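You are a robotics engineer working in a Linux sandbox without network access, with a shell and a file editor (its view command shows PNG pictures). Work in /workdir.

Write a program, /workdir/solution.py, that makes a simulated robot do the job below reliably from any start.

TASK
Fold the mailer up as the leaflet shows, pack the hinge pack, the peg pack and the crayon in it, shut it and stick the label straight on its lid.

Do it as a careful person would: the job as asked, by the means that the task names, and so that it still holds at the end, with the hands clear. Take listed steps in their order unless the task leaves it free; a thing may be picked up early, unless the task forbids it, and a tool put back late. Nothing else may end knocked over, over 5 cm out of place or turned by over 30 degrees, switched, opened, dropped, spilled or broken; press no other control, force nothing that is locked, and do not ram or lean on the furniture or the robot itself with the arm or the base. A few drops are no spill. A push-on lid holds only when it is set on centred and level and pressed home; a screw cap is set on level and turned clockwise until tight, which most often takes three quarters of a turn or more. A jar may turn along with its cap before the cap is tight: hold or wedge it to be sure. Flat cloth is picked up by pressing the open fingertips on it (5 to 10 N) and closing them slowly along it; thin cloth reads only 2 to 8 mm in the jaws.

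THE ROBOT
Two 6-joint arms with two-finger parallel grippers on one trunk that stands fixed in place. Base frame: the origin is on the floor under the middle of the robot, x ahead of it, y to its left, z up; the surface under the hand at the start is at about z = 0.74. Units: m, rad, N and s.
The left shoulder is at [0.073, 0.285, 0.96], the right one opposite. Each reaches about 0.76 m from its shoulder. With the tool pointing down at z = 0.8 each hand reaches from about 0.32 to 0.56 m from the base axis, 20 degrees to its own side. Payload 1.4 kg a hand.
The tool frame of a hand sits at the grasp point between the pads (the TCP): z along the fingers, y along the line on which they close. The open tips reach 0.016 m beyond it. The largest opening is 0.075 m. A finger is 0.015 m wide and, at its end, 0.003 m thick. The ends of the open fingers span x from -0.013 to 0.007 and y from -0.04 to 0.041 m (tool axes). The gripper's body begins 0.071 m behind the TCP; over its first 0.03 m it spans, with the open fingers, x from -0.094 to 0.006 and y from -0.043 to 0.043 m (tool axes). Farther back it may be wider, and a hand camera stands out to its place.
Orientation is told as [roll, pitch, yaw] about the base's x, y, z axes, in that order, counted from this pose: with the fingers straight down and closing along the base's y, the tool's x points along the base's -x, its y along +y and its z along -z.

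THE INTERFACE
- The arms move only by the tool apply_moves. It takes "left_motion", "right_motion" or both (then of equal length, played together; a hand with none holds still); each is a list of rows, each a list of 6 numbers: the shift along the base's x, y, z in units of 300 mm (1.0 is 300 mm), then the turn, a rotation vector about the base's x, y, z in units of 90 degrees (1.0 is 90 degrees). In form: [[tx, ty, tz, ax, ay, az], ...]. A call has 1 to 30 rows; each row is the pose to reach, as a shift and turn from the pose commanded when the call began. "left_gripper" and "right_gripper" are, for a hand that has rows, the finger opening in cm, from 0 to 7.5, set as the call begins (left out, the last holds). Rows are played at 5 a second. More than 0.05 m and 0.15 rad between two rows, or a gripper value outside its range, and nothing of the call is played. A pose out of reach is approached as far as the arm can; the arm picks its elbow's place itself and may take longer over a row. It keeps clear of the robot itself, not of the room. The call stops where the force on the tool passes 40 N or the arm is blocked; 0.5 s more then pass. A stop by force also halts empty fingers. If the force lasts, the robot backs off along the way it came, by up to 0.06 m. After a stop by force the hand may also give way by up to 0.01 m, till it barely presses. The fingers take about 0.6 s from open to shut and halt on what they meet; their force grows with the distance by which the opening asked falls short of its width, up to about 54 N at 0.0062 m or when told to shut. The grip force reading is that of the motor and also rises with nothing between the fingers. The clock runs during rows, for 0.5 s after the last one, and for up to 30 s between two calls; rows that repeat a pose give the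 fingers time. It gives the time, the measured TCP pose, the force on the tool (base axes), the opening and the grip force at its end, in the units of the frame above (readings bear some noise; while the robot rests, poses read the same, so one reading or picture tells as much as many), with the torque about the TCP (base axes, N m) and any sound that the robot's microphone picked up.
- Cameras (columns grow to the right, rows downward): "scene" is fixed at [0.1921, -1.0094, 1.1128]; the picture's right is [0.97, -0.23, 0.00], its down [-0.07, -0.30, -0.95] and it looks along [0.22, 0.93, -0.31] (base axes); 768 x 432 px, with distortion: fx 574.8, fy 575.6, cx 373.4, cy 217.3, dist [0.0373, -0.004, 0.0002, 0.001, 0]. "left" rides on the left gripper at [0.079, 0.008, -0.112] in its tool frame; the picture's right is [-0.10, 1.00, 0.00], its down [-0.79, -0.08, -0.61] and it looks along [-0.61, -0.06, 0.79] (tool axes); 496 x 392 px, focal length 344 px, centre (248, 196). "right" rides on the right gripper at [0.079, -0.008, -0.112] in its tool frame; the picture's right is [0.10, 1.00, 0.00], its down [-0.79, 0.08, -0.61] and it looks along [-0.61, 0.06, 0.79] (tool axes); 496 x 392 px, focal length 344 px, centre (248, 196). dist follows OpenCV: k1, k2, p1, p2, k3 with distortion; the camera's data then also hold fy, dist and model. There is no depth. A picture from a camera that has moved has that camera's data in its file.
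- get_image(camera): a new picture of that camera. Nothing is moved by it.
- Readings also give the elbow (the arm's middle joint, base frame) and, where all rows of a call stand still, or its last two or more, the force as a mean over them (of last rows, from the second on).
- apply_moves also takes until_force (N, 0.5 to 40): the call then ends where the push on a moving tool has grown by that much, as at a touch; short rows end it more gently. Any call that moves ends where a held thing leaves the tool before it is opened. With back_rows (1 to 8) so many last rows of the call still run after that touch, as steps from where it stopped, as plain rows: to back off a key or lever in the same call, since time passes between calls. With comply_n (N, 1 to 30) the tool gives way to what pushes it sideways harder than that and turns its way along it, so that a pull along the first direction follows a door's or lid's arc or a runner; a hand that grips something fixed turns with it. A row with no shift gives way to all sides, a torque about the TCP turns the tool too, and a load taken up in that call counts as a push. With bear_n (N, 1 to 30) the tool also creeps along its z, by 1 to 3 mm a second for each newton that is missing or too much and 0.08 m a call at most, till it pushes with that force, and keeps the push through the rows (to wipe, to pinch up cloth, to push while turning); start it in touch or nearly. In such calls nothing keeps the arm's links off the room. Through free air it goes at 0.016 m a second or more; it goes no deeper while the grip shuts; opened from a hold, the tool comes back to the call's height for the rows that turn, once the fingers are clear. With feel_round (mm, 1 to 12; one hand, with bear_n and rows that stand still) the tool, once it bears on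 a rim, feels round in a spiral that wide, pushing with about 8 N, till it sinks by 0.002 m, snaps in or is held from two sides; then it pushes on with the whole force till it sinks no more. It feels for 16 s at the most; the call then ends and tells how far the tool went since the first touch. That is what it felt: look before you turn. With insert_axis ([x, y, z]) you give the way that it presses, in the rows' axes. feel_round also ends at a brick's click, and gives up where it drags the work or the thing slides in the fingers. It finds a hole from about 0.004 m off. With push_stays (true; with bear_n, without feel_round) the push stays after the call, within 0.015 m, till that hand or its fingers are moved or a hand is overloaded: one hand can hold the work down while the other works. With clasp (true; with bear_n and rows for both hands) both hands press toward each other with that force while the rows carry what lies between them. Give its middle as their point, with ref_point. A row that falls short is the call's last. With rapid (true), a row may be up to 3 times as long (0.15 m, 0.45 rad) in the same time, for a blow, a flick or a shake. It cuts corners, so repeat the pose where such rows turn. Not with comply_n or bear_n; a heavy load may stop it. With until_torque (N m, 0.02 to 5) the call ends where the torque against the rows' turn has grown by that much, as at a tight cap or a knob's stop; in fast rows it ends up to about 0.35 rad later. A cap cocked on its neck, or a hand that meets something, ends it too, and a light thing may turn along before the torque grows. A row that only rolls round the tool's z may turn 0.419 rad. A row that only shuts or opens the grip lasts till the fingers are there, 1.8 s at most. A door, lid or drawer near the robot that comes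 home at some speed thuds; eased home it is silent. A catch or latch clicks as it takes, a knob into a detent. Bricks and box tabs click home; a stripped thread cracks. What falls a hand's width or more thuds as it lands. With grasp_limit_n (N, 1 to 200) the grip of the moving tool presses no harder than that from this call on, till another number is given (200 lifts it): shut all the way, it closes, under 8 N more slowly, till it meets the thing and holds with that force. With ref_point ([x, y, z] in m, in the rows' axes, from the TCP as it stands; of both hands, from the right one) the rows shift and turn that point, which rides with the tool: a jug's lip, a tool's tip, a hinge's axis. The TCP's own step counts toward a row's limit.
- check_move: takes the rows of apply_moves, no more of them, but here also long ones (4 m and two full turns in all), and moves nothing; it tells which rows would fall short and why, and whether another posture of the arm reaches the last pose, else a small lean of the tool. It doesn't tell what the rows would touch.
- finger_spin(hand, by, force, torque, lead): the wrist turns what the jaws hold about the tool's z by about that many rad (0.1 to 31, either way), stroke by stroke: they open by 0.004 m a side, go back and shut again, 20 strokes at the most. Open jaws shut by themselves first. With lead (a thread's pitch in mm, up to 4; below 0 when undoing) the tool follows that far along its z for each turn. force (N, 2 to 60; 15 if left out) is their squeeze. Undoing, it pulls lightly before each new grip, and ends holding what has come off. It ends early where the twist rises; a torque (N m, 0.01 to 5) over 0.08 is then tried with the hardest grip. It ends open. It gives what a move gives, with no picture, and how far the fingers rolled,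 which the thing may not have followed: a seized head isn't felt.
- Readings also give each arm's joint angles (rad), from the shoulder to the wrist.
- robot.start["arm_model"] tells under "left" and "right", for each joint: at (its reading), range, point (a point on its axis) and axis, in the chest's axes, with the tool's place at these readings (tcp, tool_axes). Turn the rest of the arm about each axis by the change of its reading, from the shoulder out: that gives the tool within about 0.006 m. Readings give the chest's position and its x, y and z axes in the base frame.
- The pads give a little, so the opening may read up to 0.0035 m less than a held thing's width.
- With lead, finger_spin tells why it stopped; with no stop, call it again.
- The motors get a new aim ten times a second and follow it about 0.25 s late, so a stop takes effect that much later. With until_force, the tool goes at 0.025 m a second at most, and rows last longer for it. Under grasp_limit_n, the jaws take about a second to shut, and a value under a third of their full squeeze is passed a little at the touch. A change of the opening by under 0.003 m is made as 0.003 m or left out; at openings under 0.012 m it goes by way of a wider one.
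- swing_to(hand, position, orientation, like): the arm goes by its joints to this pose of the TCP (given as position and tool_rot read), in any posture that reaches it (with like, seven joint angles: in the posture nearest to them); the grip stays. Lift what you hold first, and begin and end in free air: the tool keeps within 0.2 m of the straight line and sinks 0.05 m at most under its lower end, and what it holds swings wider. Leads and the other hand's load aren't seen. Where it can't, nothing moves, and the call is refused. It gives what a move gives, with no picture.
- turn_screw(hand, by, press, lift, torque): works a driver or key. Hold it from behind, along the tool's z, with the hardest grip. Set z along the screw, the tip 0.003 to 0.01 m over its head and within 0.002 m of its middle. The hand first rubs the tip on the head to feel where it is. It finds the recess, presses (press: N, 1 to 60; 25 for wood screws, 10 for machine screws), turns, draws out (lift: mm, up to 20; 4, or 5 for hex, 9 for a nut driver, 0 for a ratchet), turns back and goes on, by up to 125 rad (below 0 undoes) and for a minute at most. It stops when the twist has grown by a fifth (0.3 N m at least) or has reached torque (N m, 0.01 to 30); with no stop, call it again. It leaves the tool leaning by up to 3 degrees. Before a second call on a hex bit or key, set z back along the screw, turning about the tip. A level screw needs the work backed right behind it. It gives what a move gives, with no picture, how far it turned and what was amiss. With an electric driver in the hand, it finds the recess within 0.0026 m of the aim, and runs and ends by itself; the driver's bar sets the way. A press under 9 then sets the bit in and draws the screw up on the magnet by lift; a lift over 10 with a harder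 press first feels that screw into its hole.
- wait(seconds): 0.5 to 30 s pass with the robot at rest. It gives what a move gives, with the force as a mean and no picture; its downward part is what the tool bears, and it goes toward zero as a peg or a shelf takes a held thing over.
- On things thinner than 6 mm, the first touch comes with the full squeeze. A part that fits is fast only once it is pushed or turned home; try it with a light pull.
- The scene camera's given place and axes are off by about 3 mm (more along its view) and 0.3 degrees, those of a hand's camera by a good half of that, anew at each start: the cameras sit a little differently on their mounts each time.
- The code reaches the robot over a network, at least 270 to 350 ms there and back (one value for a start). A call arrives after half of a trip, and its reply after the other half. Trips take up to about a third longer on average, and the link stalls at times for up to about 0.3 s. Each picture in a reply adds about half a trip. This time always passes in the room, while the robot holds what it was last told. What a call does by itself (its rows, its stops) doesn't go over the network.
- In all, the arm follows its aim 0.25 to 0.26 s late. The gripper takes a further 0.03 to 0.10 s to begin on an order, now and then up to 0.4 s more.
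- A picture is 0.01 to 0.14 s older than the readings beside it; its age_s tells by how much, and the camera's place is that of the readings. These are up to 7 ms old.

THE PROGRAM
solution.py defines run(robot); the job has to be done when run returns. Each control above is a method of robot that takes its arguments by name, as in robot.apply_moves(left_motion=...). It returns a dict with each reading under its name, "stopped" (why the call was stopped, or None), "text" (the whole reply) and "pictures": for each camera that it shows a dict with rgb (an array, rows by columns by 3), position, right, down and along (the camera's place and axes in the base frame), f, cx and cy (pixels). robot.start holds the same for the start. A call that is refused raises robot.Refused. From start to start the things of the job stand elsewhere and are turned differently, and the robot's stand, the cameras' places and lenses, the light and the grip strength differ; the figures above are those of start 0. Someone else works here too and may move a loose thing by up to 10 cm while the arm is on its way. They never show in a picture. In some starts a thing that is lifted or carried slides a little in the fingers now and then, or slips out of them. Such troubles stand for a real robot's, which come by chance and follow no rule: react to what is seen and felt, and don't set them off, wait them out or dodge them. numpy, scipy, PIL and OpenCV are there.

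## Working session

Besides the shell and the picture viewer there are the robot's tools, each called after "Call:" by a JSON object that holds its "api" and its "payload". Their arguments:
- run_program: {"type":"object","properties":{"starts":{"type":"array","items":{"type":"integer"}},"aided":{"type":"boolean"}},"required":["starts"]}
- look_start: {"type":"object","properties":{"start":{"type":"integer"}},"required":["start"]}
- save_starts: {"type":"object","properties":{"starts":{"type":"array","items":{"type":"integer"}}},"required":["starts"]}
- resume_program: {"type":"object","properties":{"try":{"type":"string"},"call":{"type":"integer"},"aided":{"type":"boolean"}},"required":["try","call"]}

Start 0 reads:
t: 0.0
left_position: [0.274, 0.0002, 0.9561]
left_tool_rot: [0.0, -0.009, -0.004]
left_force: [0.4, -0.1, 0.4]
left_wrist_torque: [0.01, 0.01, 0.02]
left_gripper_width: 0.075
left_grasp_force: 0.1
left_joint angles: [0.862, 0.48, 0.0, 1.319, 1.335, 1.576, 0.859]
left_elbow: [0.152, 0.1921, 1.1941]
right_position: [0.2973, -0.2596, 0.9551]
right_tool_rot: [0.007, -0.002, 0.0]
right_force: [-0.2, -0.2, 0.0]
right_wrist_torque: [0.01, -0.01, 0.03]
right_gripper_width: 0.075
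right_grasp_force: 0.0
right_joint angles: [0.14, 0.049, 0.0, 1.874, 1.216, 1.566, 0.14]
right_elbow: [0.0919, -0.2948, 1.2241]
chest position: [0.0, -0.0, 0.96]
chest axes: [[1.0, -0.0002, 0.0], [0.0002, 1.0, 0.0], [0.0, 0.0, 1.0]]
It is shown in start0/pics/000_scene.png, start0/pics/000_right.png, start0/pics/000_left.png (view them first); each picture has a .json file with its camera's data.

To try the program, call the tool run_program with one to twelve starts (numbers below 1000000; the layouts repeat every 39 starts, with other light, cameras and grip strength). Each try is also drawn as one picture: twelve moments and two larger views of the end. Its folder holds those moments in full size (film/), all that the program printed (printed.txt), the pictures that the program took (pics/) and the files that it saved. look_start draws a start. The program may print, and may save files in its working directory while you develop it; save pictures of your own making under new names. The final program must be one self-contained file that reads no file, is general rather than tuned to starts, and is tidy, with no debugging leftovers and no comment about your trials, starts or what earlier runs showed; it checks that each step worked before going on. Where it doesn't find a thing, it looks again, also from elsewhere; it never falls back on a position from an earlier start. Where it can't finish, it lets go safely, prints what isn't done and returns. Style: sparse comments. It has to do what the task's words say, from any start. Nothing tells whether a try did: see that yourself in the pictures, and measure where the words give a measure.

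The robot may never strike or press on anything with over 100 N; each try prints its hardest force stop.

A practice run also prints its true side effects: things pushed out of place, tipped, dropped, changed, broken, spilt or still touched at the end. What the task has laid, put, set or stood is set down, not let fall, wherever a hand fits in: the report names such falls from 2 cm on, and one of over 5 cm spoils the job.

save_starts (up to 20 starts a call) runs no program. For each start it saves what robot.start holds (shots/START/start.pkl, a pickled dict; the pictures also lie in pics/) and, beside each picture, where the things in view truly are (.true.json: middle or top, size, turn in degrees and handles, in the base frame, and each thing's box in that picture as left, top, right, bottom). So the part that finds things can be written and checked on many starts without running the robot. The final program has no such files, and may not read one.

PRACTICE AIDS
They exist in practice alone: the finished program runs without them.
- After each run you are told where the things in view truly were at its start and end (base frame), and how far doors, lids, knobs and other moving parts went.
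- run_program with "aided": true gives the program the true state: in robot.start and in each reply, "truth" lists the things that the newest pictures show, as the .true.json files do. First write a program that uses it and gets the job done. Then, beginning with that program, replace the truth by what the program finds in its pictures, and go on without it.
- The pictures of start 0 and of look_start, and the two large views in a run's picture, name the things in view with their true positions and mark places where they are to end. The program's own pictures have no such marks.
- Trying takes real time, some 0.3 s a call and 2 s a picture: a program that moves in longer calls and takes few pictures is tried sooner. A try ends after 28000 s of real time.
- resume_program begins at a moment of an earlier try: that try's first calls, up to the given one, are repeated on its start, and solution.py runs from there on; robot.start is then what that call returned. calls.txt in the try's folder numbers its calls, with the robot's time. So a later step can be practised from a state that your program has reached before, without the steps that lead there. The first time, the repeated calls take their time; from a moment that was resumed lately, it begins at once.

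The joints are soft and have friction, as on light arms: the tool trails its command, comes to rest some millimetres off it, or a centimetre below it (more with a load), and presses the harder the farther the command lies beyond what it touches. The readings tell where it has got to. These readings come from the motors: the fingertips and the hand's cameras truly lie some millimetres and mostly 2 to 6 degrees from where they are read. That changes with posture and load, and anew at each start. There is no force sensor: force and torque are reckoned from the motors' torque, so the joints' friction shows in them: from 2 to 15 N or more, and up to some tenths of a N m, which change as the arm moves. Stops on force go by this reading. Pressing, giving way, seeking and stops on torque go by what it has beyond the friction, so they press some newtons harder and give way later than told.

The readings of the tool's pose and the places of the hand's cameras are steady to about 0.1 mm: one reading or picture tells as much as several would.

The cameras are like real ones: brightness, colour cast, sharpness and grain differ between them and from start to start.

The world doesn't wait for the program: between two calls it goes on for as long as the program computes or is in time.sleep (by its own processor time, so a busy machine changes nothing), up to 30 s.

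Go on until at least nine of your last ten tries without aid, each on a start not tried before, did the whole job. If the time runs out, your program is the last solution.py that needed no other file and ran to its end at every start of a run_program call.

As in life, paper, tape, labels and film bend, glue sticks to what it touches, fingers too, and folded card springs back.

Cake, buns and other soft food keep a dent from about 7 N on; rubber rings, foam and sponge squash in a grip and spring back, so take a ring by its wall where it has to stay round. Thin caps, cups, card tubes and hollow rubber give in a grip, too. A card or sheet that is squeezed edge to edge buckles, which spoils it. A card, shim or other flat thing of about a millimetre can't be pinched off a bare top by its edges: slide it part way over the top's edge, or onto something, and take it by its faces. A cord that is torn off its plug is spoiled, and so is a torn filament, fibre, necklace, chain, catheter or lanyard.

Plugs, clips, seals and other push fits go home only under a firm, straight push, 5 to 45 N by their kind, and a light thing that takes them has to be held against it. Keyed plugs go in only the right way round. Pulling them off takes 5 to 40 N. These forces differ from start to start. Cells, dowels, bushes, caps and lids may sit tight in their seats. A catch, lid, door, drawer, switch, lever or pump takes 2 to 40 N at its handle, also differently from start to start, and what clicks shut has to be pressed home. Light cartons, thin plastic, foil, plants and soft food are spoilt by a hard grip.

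```bash
cd /workdir; ls -laR . | head -60; nproc; free -g; python3 -c "import numpy, scipy, cv2, PIL; print(numpy.__version__, scipy.__version__, cv2.__version__, PIL.__version__)"; pip list 2>/dev/null
```

```text
.:
total 16
drwxr-xr-x  4 agent agent 4096 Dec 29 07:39 .
drwxr-xr-x 22 root  root  4096 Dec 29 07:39 ..
drwxr-xr-x  2 agent agent 4096 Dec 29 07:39 pics
drwxr-xr-x  3 agent agent 4096 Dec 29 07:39 start0

./pics:
total 8
drwxr-xr-x 2 agent agent 4096 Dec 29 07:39 .
drwxr-xr-x 4 agent agent 4096 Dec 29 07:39 ..

./start0:
total 12
drwxr-xr-x 3 agent agent 4096 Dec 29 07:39 .
drwxr-xr-x 4 agent agent 4096 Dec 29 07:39 ..
drwxr-xr-x 2 agent agent 4096 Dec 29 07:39 pics

./start0/pics:
total 1060
drwxr-xr-x 2 agent agent   4096 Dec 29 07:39 .
drwxr-xr-x 3 agent agent   4096 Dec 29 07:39 ..
-rw-r--r-- 1 agent agent    198 Jan  1  1970 000_left.json
-rw-r--r-- 1 agent agent 251149 Jan  1  1970 000_left.png
-rw-r--r-- 1 agent agent    198 Jan  1  1970 000_right.json
-rw-r--r-- 1 agent agent 316803 Jan  1  1970 000_right.png
-rw-r--r-- 1 agent agent    273 Jan  1  1970 000_scene.json
-rw-r--r-- 1 agent agent 487957 Jan  1  1970 000_scene.png
2
               total        used        free      shared  buff/cache   available
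Mem:               3           0           3           0           0           3
Swap:              0           0           0
2.3.5 1.16.1 4.12.0 12.3.0
```

View /workdir/start0/pics/000_scene.png

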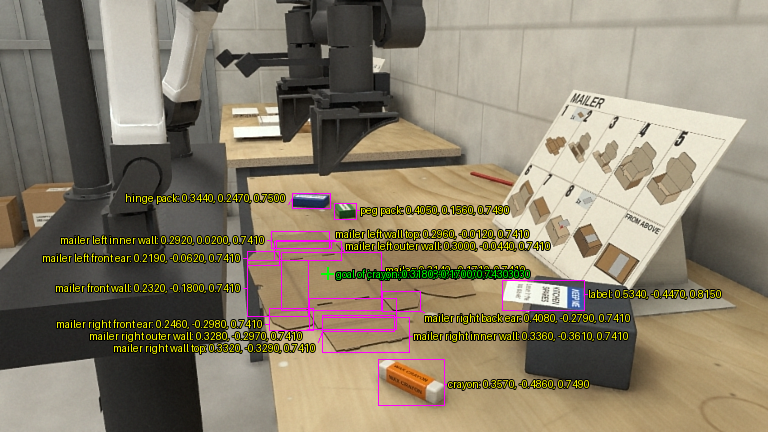

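View /workdir/start0/pics/000_right.png

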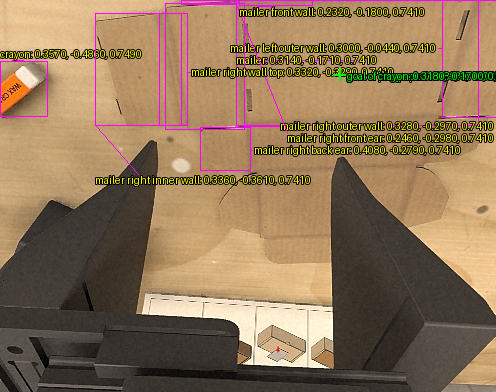

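View /workdir/start0/pics/000_left.png

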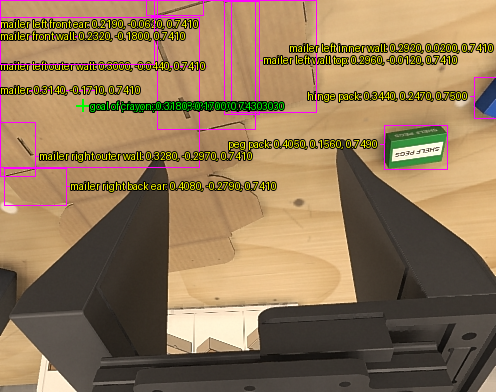

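Call:
{"api": "save_starts", "payload": {"starts": [0,1,2,3,4,5,6,7,8,9,10,11,12,13,14,15,16,17,18,19]}}

```text
shots/0: start.pkl, pics/000_scene.true.json, pics/000_right.true.json, pics/000_left.true.json
shots/1: start.pkl, pics/000_scene.true.json, pics/000_right.true.json, pics/000_left.true.json
shots/2: start.pkl, pics/000_scene.true.json, pics/000_right.true.json, pics/000_left.true.json
shots/3: start.pkl, pics/000_scene.true.json, pics/000_right.true.json, pics/000_left.true.json
shots/4: start.pkl, pics/000_scene.true.json, pics/000_right.true.json, pics/000_left.true.json
shots/5: start.pkl, pics/000_scene.true.json, pics/000_right.true.json, pics/000_left.true.json
shots/6: start.pkl, pics/000_scene.true.json, pics/000_right.true.json, pics/000_left.true.json
shots/7: start.pkl, pics/000_scene.true.json, pics/000_right.true.json, pics/000_left.true.json
shots/8: start.pkl, pics/000_scene.true.json, pics/000_right.true.json, pics/000_left.true.json
shots/9: start.pkl, pics/000_scene.true.json, pics/000_right.true.json, pics/000_left.true.json
shots/10: start.pkl, pics/000_scene.true.json, pics/000_right.true.json, pics/000_left.true.json
shots/11: start.pkl, pics/000_scene.true.json, pics/000_right.true.json, pics/000_left.true.json
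shots/12: start.pkl, pics/000_scene.true.json, pics/000_right.true.json, pics/000_left.true.json
shots/13: start.pkl, pics/000_scene.true.json, pics/000_right.true.json, pics/000_left.true.json
shots/14: start.pkl, pics/000_scene.true.json, pics/000_right.true.json, pics/000_left.true.json
shots/15: start.pkl, pics/000_scene.true.json, pics/000_right.true.json, pics/000_left.true.json
shots/16: start.pkl, pics/000_scene.true.json, pics/000_right.true.json, pics/000_left.true.json
shots/17: start.pkl, pics/000_scene.true.json, pics/000_right.true.json, pics/000_left.true.json
shots/18: start.pkl, pics/000_scene.true.json, pics/000_right.true.json, pics/000_left.true.json
shots/19: start.pkl, pics/000_scene.true.json, pics/000_right.true.json, pics/000_left.true.json
```

```bash
cd /workdir; cat start0/pics/*.json; ls -R shots | head -30
```

```text
{"position": [0.1941, 0.0075, 1.068], "right": [0.0993, 0.9951, 0.0008], "down": [0.7821, -0.0785, 0.6182], "along": [0.6152, -0.0608, -0.7861], "f": 344.5, "cx": 248.0, "cy": 196.0, "age_s": 0.047}{"position": [0.218, -0.2681, 1.0667], "right": [-0.0985, 0.9951, 0.0069], "down": [0.7857, 0.0735, 0.6142], "along": [0.6108, 0.0659, -0.7891], "f": 344.5, "cx": 248.0, "cy": 196.0, "age_s": 0.025}{"position": [0.1921, -1.0094, 1.1128], "right": [0.9726, -0.2325, 0.0], "down": [-0.0719, -0.3007, -0.951], "along": [0.2211, 0.925, -0.3092], "f": 574.8, "cx": 373.4, "cy": 217.3, "fy": 575.6, "dist": [0.0373, -0.004, 0.0002, 0.001, 0], "model": "radial", "age_s": 0.096}shots:
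0
1
10
11
12
13
14
15
16
17
18
19
2
3
4
5
6
7
8
9

shots/0:
pics
start.pkl

shots/0/pics:
000_left.json
000_left.png
000_left.true.json
```

Call:
{"api": "save_starts", "payload": {"starts": [20,21,22,23,24,25,26,27,28,29,30,31,32,33,34,35,36,37,38]}}

```text
shots/20: start.pkl, pics/000_scene.true.json, pics/000_right.true.json, pics/000_left.true.json
shots/21: start.pkl, pics/000_scene.true.json, pics/000_right.true.json, pics/000_left.true.json
shots/22: start.pkl, pics/000_scene.true.json, pics/000_right.true.json, pics/000_left.true.json
shots/23: start.pkl, pics/000_scene.true.json, pics/000_right.true.json, pics/000_left.true.json
shots/24: start.pkl, pics/000_scene.true.json, pics/000_right.true.json, pics/000_left.true.json
shots/25: start.pkl, pics/000_scene.true.json, pics/000_right.true.json, pics/000_left.true.json
shots/26: start.pkl, pics/000_scene.true.json, pics/000_right.true.json, pics/000_left.true.json
shots/27: start.pkl, pics/000_scene.true.json, pics/000_right.true.json, pics/000_left.true.json
shots/28: start.pkl, pics/000_scene.true.json, pics/000_right.true.json, pics/000_left.true.json
shots/29: start.pkl, pics/000_scene.true.json, pics/000_right.true.json, pics/000_left.true.json
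shots/30: start.pkl, pics/000_scene.true.json, pics/000_right.true.json, pics/000_left.true.json
shots/31: start.pkl, pics/000_scene.true.json, pics/000_right.true.json, pics/000_left.true.json
shots/32: start.pkl, pics/000_scene.true.json, pics/000_right.true.json, pics/000_left.true.json
shots/33: start.pkl, pics/000_scene.true.json, pics/000_right.true.json, pics/000_left.true.json
shots/34: start.pkl, pics/000_scene.true.json, pics/000_right.true.json, pics/000_left.true.json
shots/35: start.pkl, pics/000_scene.true.json, pics/000_right.true.json, pics/000_left.true.json
shots/36: start.pkl, pics/000_scene.true.json, pics/000_right.true.json, pics/000_left.true.json
shots/37: start.pkl, pics/000_scene.true.json, pics/000_right.true.json, pics/000_left.true.json
shots/38: start.pkl, pics/000_scene.true.json, pics/000_right.true.json, pics/000_left.true.json
```

```bash
cd /workdir; ls shots/0/pics; cat shots/0/pics/000_scene.true.json; echo; python3 -c "
import pickle
s=pickle.load(open('shots/0/start.pkl','rb'))
for k,v in s.items():
    if k=='pictures':
        for c,p in v.items(): print(c,{a:(b if a!='rgb' else b.shape) for a,b in p.items()})
    else: print(k,':',v)
"
```

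```text
000_left.json
000_left.png
000_left.true.json
000_right.json
000_right.png
000_right.true.json
000_scene.json
000_scene.png
000_scene.true.json
{"time_s": 0.0, "things": [{"name": "mailer", "centre": [0.314, -0.171, 0.741], "size": [0.196, 0.108, 0.003], "yaw": -84.0, "tilt": 0, "foot_top_z": [0.74, 0.743], "box": [281, 252, 381, 310]}, {"name": "hinge pack", "centre": [0.344, 0.247, 0.75], "size": [0.075, 0.045, 0.02], "yaw": 154.0, "tilt": 0, "foot_top_z": [0.74, 0.76], "box": [292, 193, 330, 208]}, {"name": "mailer inside", "top": [0.318, -0.17, 0.743], "size": [0.152, 0.081], "yaw": -84.0}, {"name": "peg pack", "centre": [0.405, 0.156, 0.749], "size": [0.055, 0.035, 0.018], "yaw": -87.0, "tilt": 0, "foot_top_z": [0.74, 0.758], "box": [334, 203, 356, 219]}, {"name": "crayon", "centre": [0.357, -0.486, 0.749], "size": [0.08, 0.019, 0.019], "yaw": -55.0, "tilt": 0, "foot_top_z": [0.74, 0.759], "box": [378, 359, 444, 405]}, {"name": "label", "centre": [0.534, -0.447, 0.815], "size": [0.06, 0.09, 0.0], "yaw": -121.0, "tilt": 0, "foot_top_z": [0.814, 0.816], "box": [502, 280, 584, 310]}, {"name": "mailer left wall top", "centre": [0.296, -0.012, 0.741], "moves": "turns", "axis": [0.99, 0.11, 0.0], "pivot": [0.296, -0.015, 0.741], "now": 0.0, "shut_open": [90.0, 0.0], "box": [276, 240, 331, 248]}, {"name": "mailer left inner wall", "centre": [0.292, 0.02, 0.741], "handles": [[0.29, 0.04, 0.741]], "moves": "turns", "axis": [0.99, 0.11, 0.0], "pivot": [0.296, -0.009, 0.741], "now": 0.0, "shut_open": [90.0, 0.0], "box": [271, 231, 329, 248]}, {"name": "mailer left outer wall", "centre": [0.3, -0.044, 0.741], "moves": "turns", "axis": [0.99, 0.11, 0.0], "pivot": [0.303, -0.073, 0.741], "now": -0.0, "shut_open": [90.0, 0.0], "box": [274, 241, 341, 260]}, {"name": "mailer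 right outer wall", "centre": [0.328, -0.297, 0.741], "moves": "turns", "axis": [-0.99, -0.11, 0.0], "pivot": [0.325, -0.268, 0.741], "now": -0.0, "shut_open": [90.0, 0.0], "box": [309, 298, 396, 329]}, {"name": "mailer right front ear", "centre": [0.246, -0.298, 0.741], "handles": [[0.252, -0.315, 0.741]], "moves": "turns", "axis": [-0.99, -0.11, 0.0], "pivot": [0.241, -0.274, 0.741], "now": -0.0, "shut_open": [90.0, 0.0], "box": [269, 308, 313, 330]}, {"name": "mailer left front ear", "centre": [0.219, -0.062, 0.741], "handles": [[0.221, -0.043, 0.741]], "moves": "turns", "axis": [0.99, 0.11, 0.0], "pivot": [0.22, -0.086, 0.741], "now": -0.0, "shut_open": [90.0, 0.0], "box": [247, 251, 279, 265]}, {"name": "mailer right wall top", "centre": [0.332, -0.329, 0.741], "moves": "turns", "axis": [-0.99, -0.11, 0.0], "pivot": [0.332, -0.326, 0.741], "now": 0.0, "shut_open": [90.0, 0.0], "box": [322, 315, 394, 331]}, {"name": "mailer front wall", "centre": [0.232, -0.18, 0.741], "moves": "turns", "axis": [-0.11, 0.99, 0.0], "pivot": [0.26, -0.177, 0.741], "now": -0.0, "shut_open": [90.0, 0.0], "box": [247, 260, 308, 316]}, {"name": "mailer right inner wall", "centre": [0.336, -0.361, 0.741], "handles": [[0.338, -0.382, 0.741]], "moves": "turns", "axis": [-0.99, -0.11, 0.0], "pivot": [0.332, -0.333, 0.741], "now": 0.0, "shut_open": [90.0, 0.0], "box": [322, 317, 409, 352]}, {"name": "mailer right back ear", "centre": [0.408, -0.279, 0.741], "handles": [[0.407, -0.298, 0.741]], "moves": "turns", "axis": [-0.99, -0.11, 0.0], "pivot": [0.408, -0.255, 0.741], "now": 0.0, "shut_open": [90.0, 0.0], "box": [382, 291, 420, 311]}]}
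stopped : None
text : t: 0.0
left_position: [0.274, 0.0002, 0.9561]
left_tool_rot: [0.0, -0.009, -0.004]
left_force: [0.4, -0.1, 0.4]
left_wrist_torque: [0.01, 0.01, 0.02]
left_gripper_width: 0.075
left_grasp_force: 0.1
left_joint angles: [0.862, 0.48, 0.0, 1.319, 1.335, 1.576, 0.859]
left_elbow: [0.152, 0.1921, 1.1941]
right_position: [0.2973, -0.2596, 0.9551]
right_tool_rot: [0.007, -0.002, 0.0]
right_force: [-0.2, -0.2, 0.0]
right_wrist_torque: [0.01, -0.01, 0.03]
right_gripper_width: 0.075
right_grasp_force: 0.0
right_joint angles: [0.14, 0.049, 0.0, 1.874, 1.216, 1.566, 0.14]
right_elbow: [0.0919, -0.2948, 1.2241]
chest position: [0.0, -0.0, 0.96]
chest axes: [[1.0, -0.0002, 0.0], [0.0002, 1.0, 0.0], [0.0, 0.0, 1.0]]
t : 0.0
left_position : [0.274, 0.0002, 0.9561]
left_tool_rot : [0.0, -0.009, -0.004]
left_force : [0.4, -0.1, 0.4]
left_wrist_torque : [0.01, 0.01, 0.02]
left_gripper_width : 0.075
left_grasp_force : 0.1
left_joint angles : [0.862, 0.48, 0.0, 1.319, 1.335, 1.576, 0.859]
left_elbow : [0.152, 0.1921, 1.1941]
right_position : [0.2973, -0.2596, 0.9551]
right_tool_rot : [0.007, -0.002, 0.0]
right_force : [-0.2, -0.2, 0.0]
right_wrist_torque : [0.01, -0.01, 0.03]
right_gripper_width : 0.075
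right_grasp_force : 0.0
right_joint angles : [0.14, 0.049, 0.0, 1.874, 1.216, 1.566, 0.14]
right_elbow : [0.0919, -0.2948, 1.2241]
chest position : [0.0, -0.0, 0.96]
chest axes : [[1.0, -0.0002, 0.0], [0.0002, 1.0, 0.0], [0.0, 0.0, 1.0]]
scene {'position': array([ 0.1921, -1.0094,  1.1128]), 'right': array([ 0.9726, -0.2325,  0.    ]), 'down': array([-0.0719, -0.3007, -0.951 ]), 'along': array([ 0.2211,  0.925 , -0.3092]), 'f': 574.8, 'cx': 373.4, 'cy': 217.3, 'fy': 575.6, 'dist': array([ 0.0373, -0.004 ,  0.0002,  0.001 ,  0.    ]), 'model': 'radial', 'age_s': 0.096, 'rgb': (432, 768, 3)}
right {'position': array([ 0.218 , -0.2681,  1.0667]), 'right': array([-0.0985,  0.9951,  0.0069]), 'down': array([0.7857, 0.0735, 0.6142]), 'along': array([ 0.6108,  0.0659, -0.7891]), 'f': 344.5, 'cx': 248.0, 'cy': 196.0, 'age_s': 0.025, 'rgb': (392, 496, 3)}
left {'position': array([0.1941, 0.0075, 1.068 ]), 'right': array([9.930e-02, 9.951e-01, 8.000e-04]), 'down': array([ 0.7821, -0.0785,  0.6182]), 'along': array([ 0.6152, -0.0608, -0.7861]), 'f': 344.5, 'cx': 248.0, 'cy': 196.0, 'age_s': 0.047, 'rgb': (392, 496, 3)}
arm_model : {'left': {'at': [0.86254, 0.48084, 0.0, 1.31964, 1.33535, 1.57673, 0.85888], 'range': [[-2.58309, 3.01942], [-1.53589, 2.05949], [0.0, 0.0], [0.03491, 3.05433], [-1.53589, 1.53589], [0.03491, 3.10669], [-2.05949, 2.05949]], 'point': [[0.06, 0.3, -0.0409], [0.073, 0.2848, 0.0], [0.073, 0.2848, 0.0], [0.1524, 0.1921, 0.2341], [0.3165, 0.0005, 0.2367], [0.3425, -0.0298, 0.163], [0.3171, 0.0002, 0.1274]], 'axis': [[0.0, 0.0, -1.0], [0.7595, 0.6505, 0.0], [0.0, 0.0, 0.0], [0.7595, 0.6505, 0.0], [0.7595, 0.6505, 0.0], [0.6505, -0.7595, 0.0059], [-0.0083, 0.0007, 1.0]], 'slides': [False, False, False, False, False, False, False], 'tcp': [0.2742, 0.0002, -0.0039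], 'tool_axes': [[-1.0, 0.0036, -0.0083], [0.0036, 1.0, -0.0006], [0.0083, -0.0007, -1.0]]}, 'right': {'at': [0.1391, 0.04835, 0.0, 1.87413, 1.2158, 1.56469, 0.1398], 'range': [[-2.58309, 3.01942], [-1.53589, 2.05949], [0.0, 0.0], [0.03491, 3.05433], [-1.53589, 1.53589], [0.03491, 3.10669], [-2.05949, 2.05949]], 'point': [[0.06, -0.3, -0.0409], [0.0798, -0.2972, 0.0], [0.0798, -0.2972, 0.0], [0.0924, -0.2954, 0.2637], [0.3407, -0.2607, 0.2356], [0.3801, -0.2552, 0.1617], [0.341, -0.2604, 0.1263]], 'axis': [[0.0, 0.0, 1.0], [-0.1387, 0.9903, 0.0], [0.0, 0.0, 0.0], [-0.1387, 0.9903, 0.0], [-0.1387, 0.9903, 0.0], [-0.9903, -0.1387, -0.0033], [0.0024, 0.0064, -1.0]], 'slides': [False, False, False, False, False, False, False], 'tcp': [0.2973, -0.2595, -0.0048], 'tool_axes': [[-1.0, 0.0006, -0.0024], [0.0006, 1.0, 0.0064], [0.0024, 0.0064, -1.0]]}}
```

```bash
cd /workdir; mkdir -p v; cat > crop.py <<'E'
import sys, cv2
# crop.py in out x0 y0 x1 y1 scale
im=cv2.imread(sys.argv[1]); x0,y0,x1,y1=map(int,sys.argv[3:7]); s=float(sys.argv[7])
cv2.imwrite(sys.argv[2], cv2.resize(im[y0:y1,x0:x1],None,fx=s,fy=s,interpolation=cv2.INTER_CUBIC))
E
python3 crop.py shots/0/pics/000_scene.png v/a.png 0 0 768 432 2; python3 crop.py shots/0/pics/000_scene.png v/b.png 480 80 768 320 5
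python3 - <<'E'
import json,glob
for s in range(39):
    T={}
    for c in ['scene','left','right']:
        for t in json.load(open(f'shots/{s}/pics/000_{c}.true.json'))['things']: T[t['name']]=t
    f=lambda n: (f"{T[n]['centre']} {T[n]['yaw']:.0f}" if n in T else '-')
    print(s, f('mailer'), T['mailer']['size'],'| H',f('hinge pack'),'| P',f('peg pack'),'| C',f('crayon'),'| L',f('label'))
E
```

```text
0 [0.314, -0.171, 0.741] -84 [0.196, 0.108, 0.003] | H [0.344, 0.247, 0.75] 154 | P [0.405, 0.156, 0.749] -87 | C [0.357, -0.486, 0.749] -55 | L [0.534, -0.447, 0.815] -121
1 [0.302, -0.048, 0.741] -85 [0.196, 0.108, 0.003] | H [0.36, 0.246, 0.75] 29 | P [0.462, 0.235, 0.749] -110 | C [0.302, -0.363, 0.749] 85 | L [0.405, -0.357, 0.815] -74
2 [0.389, -0.03, 0.741] -104 [0.196, 0.108, 0.003] | H [0.38, 0.305, 0.75] 112 | P [0.476, 0.317, 0.749] -131 | C [0.445, -0.416, 0.749] -100 | L [0.551, -0.255, 0.815] -122
3 [0.41, -0.007, 0.741] -70 [0.196, 0.108, 0.003] | H [0.427, 0.22, 0.75] -173 | P [0.514, 0.297, 0.749] -160 | C [0.425, -0.43, 0.749] -123 | L [0.515, -0.369, 0.815] -96
4 [0.458, -0.137, 0.741] -71 [0.196, 0.108, 0.003] | H [0.386, 0.217, 0.75] 131 | P [0.594, 0.141, 0.749] 175 | C [0.475, -0.532, 0.749] -155 | L [0.642, -0.385, 0.815] -116
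5 [0.423, 0.102, 0.741] 120 [0.196, 0.108, 0.003] | H [0.304, 0.351, 0.75] 9 | P [0.472, 0.333, 0.749] 91 | C [0.268, -0.304, 0.749] -29 | L [0.434, -0.289, 0.815] -82
6 [0.494, -0.043, 0.741] 102 [0.196, 0.108, 0.003] | H [0.26, 0.227, 0.75] 172 | P [0.447, 0.23, 0.749] -144 | C [0.365, -0.281, 0.749] -72 | L [0.315, -0.43, 0.815] -91
7 [0.403, -0.098, 0.741] -94 [0.196, 0.108, 0.003] | H [0.328, 0.165, 0.75] -69 | P [0.464, 0.249, 0.749] 127 | C [0.336, -0.391, 0.749] 167 | L [0.568, -0.381, 0.815] -106
8 [0.268, -0.084, 0.741] -79 [0.196, 0.108, 0.003] | H [0.253, 0.305, 0.75] 94 | P [0.338, 0.158, 0.749] -141 | C [0.524, -0.271, 0.749] -171 | L [0.362, -0.424, 0.815] -109
9 [0.452, -0.064, 0.741] -105 [0.196, 0.108, 0.003] | H [0.505, 0.195, 0.75] 85 | P [0.314, 0.05, 0.749] 122 | C [0.356, -0.451, 0.749] -77 | L [0.596, -0.441, 0.815] -68
10 [0.446, -0.082, 0.741] -23 [0.196, 0.108, 0.003] | H [0.289, 0.205, 0.75] -88 | P [0.416, 0.28, 0.749] 14 | C [0.379, -0.279, 0.749] -77 | L [0.53, -0.419, 0.815] -113
11 [0.441, -0.125, 0.741] 151 [0.196, 0.108, 0.003] | H [0.272, 0.152, 0.75] -179 | P [0.545, 0.113, 0.749] -95 | C [0.323, -0.477, 0.749] -2 | L [0.53, -0.344, 0.815] -120
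12 [0.475, -0.043, 0.741] -88 [0.196, 0.108, 0.003] | H [0.448, 0.385, 0.75] -35 | P [0.557, 0.298, 0.749] -153 | C [0.42, -0.395, 0.749] -106 | L [0.554, -0.29, 0.815] -95
13 [0.29, -0.029, 0.741] -107 [0.196, 0.108, 0.003] | H [0.473, 0.267, 0.75] 28 | P [0.474, 0.375, 0.749] -106 | C [0.338, -0.295, 0.749] 123 | L [0.436, -0.292, 0.815] -66
14 [0.353, 0.061, 0.741] -127 [0.196, 0.108, 0.003] | H [0.307, 0.307, 0.75] 53 | P [0.443, 0.38, 0.749] 101 | C [0.327, -0.282, 0.749] 52 | L [0.419, -0.262, 0.815] -86
15 [0.321, -0.134, 0.741] -56 [0.196, 0.108, 0.003] | H [0.264, 0.242, 0.75] -115 | P [0.325, 0.14, 0.749] 20 | C [0.21, -0.445, 0.749] -103 | L [0.338, -0.409, 0.815] -111
16 [0.315, -0.03, 0.741] -87 [0.196, 0.108, 0.003] | H [0.414, 0.279, 0.75] -88 | P [0.301, 0.314, 0.749] -92 | C [0.527, -0.201, 0.749] -146 | L [0.365, -0.317, 0.815] -120
17 [0.446, 0.004, 0.741] -105 [0.196, 0.108, 0.003] | H [0.426, 0.274, 0.75] -18 | P [0.4, 0.37, 0.749] 104 | C [0.347, -0.35, 0.749] 40 | L [0.458, -0.352, 0.815] -121
18 [0.384, -0.123, 0.741] 99 [0.196, 0.108, 0.003] | H [0.292, 0.186, 0.75] -142 | P [0.527, 0.182, 0.749] 8 | C [0.329, -0.394, 0.749] -124 | L [0.518, -0.46, 0.815] -56
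19 [0.455, 0.13, 0.741] -68 [0.196, 0.108, 0.003] | H [0.456, 0.444, 0.75] -81 | P [0.639, 0.391, 0.749] 61 | C [0.495, -0.28, 0.749] 21 | L [0.591, -0.207, 0.815] -91
20 [0.469, 0.026, 0.741] -39 [0.196, 0.108, 0.003] | H [0.571, 0.409, 0.75] 11 | P [0.416, 0.328, 0.749] 81 | C [0.474, -0.318, 0.749] 82 | L [0.611, -0.29, 0.815] -58
21 [0.427, -0.021, 0.741] -28 [0.196, 0.108, 0.003] | H [0.332, 0.305, 0.75] -2 | P [0.432, 0.337, 0.749] -117 | C [0.566, -0.281, 0.749] 35 | L [0.382, -0.409, 0.815] -71
22 [0.446, 0.049, 0.741] -29 [0.196, 0.108, 0.003] | H [0.314, 0.353, 0.75] -112 | P [0.393, 0.516, 0.749] -111 | C [0.402, -0.142, 0.749] 43 | L [0.501, -0.175, 0.815] -73
23 [0.405, -0.021, 0.741] -126 [0.196, 0.108, 0.003] | H [0.334, 0.247, 0.75] 30 | P [0.451, 0.278, 0.749] 98 | C [0.322, -0.263, 0.749] 59 | L [0.401, -0.376, 0.815] -86
24 [0.466, -0.034, 0.741] 67 [0.196, 0.108, 0.003] | H [0.483, 0.225, 0.75] -106 | P [0.265, 0.345, 0.749] 169 | C [0.275, -0.468, 0.749] 101 | L [0.401, -0.418, 0.815] -98
25 [0.401, -0.025, 0.741] -102 [0.196, 0.108, 0.003] | H [0.4, 0.317, 0.75] -66 | P [0.509, 0.283, 0.749] 38 | C [0.332, -0.349, 0.749] -53 | L [0.552, -0.335, 0.815] -100
26 [0.429, -0.195, 0.741] -60 [0.196, 0.108, 0.003] | H [0.43, 0.178, 0.75] -178 | P [0.539, 0.087, 0.749] -32 | C [0.389, -0.586, 0.749] 75 | L [0.548, -0.534, 0.815] -60
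27 [0.308, -0.116, 0.741] -84 [0.196, 0.108, 0.003] | H [0.472, 0.2, 0.75] 165 | P [0.366, 0.17, 0.749] -132 | C [0.275, -0.457, 0.749] -30 | L [0.453, -0.376, 0.815] -101
28 [0.334, -0.019, 0.741] -103 [0.196, 0.108, 0.003] | H [0.294, 0.314, 0.75] 79 | P [0.408, 0.299, 0.749] -9 | C [0.388, -0.303, 0.749] -20 | L [0.501, -0.337, 0.815] -118
29 [0.456, -0.049, 0.741] -20 [0.196, 0.108, 0.003] | H [0.348, 0.269, 0.75] -30 | P [0.275, 0.143, 0.749] -36 | C [0.3, -0.317, 0.749] -105 | L [0.387, -0.312, 0.815] -113
30 [0.426, -0.105, 0.741] -79 [0.196, 0.108, 0.003] | H [0.42, 0.186, 0.75] 12 | P [0.346, 0.354, 0.749] 131 | C [0.362, -0.357, 0.749] -134 | L [0.491, -0.447, 0.815] -70
31 [0.362, 0.093, 0.741] -90 [0.196, 0.108, 0.003] | H [0.317, 0.399, 0.75] 27 | P [0.412, 0.36, 0.749] 44 | C [0.213, -0.189, 0.749] 113 | L [0.297, -0.285, 0.815] -111
32 [0.382, -0.127, 0.741] -78 [0.196, 0.108, 0.003] | H [0.512, 0.252, 0.75] -70 | P [0.368, 0.249, 0.749] 171 | C [0.311, -0.362, 0.749] 75 | L [0.411, -0.436, 0.815] -66
33 [0.28, -0.041, 0.741] -72 [0.196, 0.108, 0.003] | H [0.271, 0.301, 0.75] 39 | P [0.332, 0.168, 0.749] 165 | C [0.233, -0.366, 0.749] -50 | L [0.401, -0.271, 0.815] -112
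34 [0.481, 0.019, 0.741] -180 [0.196, 0.108, 0.003] | H [0.442, 0.351, 0.75] -106 | P [0.55, 0.339, 0.749] -3 | C [0.441, -0.304, 0.749] -35 | L [0.557, -0.329, 0.815] -84
35 [0.42, 0.058, 0.741] -78 [0.196, 0.108, 0.003] | H [0.644, 0.244, 0.75] 109 | P [0.467, 0.325, 0.749] -14 | C [0.402, -0.195, 0.749] 172 | L [0.473, -0.316, 0.815] -95
36 [0.348, 0.011, 0.741] -83 [0.196, 0.108, 0.003] | H [0.46, 0.251, 0.75] -120 | P [0.359, 0.314, 0.749] 60 | C [0.468, -0.382, 0.749] -22 | L [0.588, -0.335, 0.815] -99
37 [0.334, -0.018, 0.741] -73 [0.196, 0.108, 0.003] | H [0.433, 0.318, 0.75] 84 | P [0.225, 0.276, 0.749] 62 | C [0.278, -0.282, 0.749] 30 | L [0.468, -0.29, 0.815] -66
38 [0.465, -0.038, 0.741] -94 [0.196, 0.108, 0.003] | H [0.44, 0.312, 0.75] -93 | P [0.329, 0.208, 0.749] -172 | C [0.358, -0.351, 0.749] 168 | L [0.56, -0.281, 0.815] -114
```

View /workdir/v/a.png

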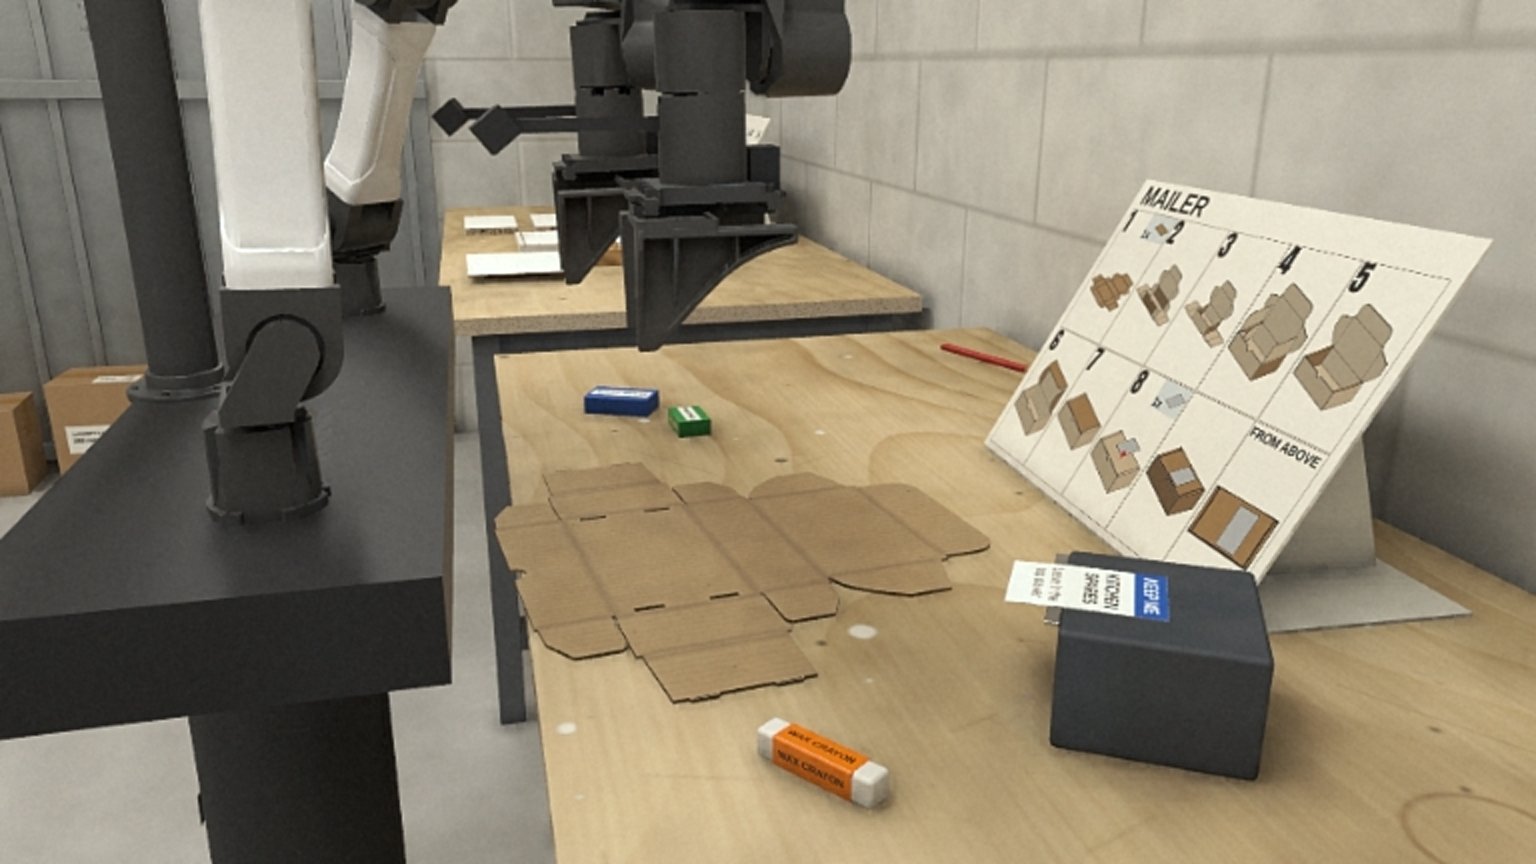

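View /workdir/v/b.png

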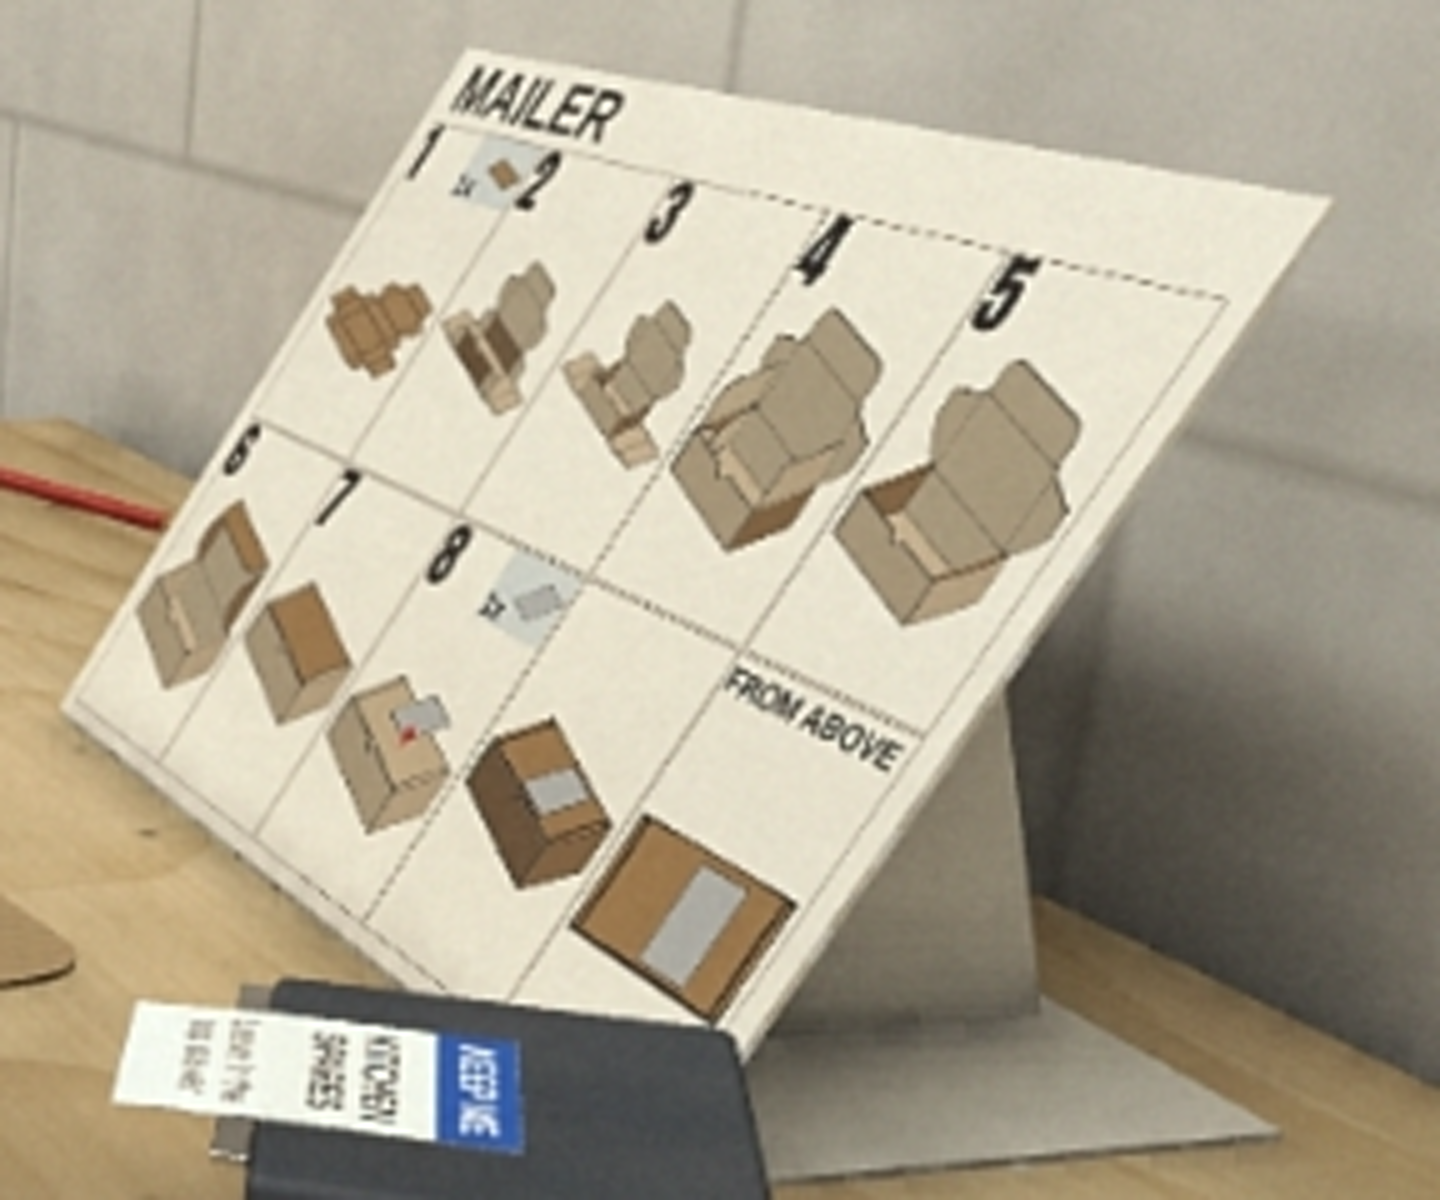

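```bash
cd /workdir; python3 - <<'E'
import cv2, numpy as np
for k in range(4):
    ims=[]
    for s in range(k*10,k*10+10):
        if s>38: ims.append(np.zeros((432,768,3),np.uint8)); continue
        im=cv2.imread(f'shots/{s}/pics/000_scene.png'); cv2.putText(im,str(s),(10,30),0,1,(0,255,255),2); ims.append(im)
    ims+= [np.zeros((432,768,3),np.uint8)]*2
    g=np.vstack([np.hstack(ims[i:i+3]) for i in range(0,12,3)])
    cv2.imwrite(f'v/g{k}.png',cv2.resize(g,None,fx=0.85,fy=0.85,interpolation=cv2.INTER_AREA))
E
```

```text
(no output)
```

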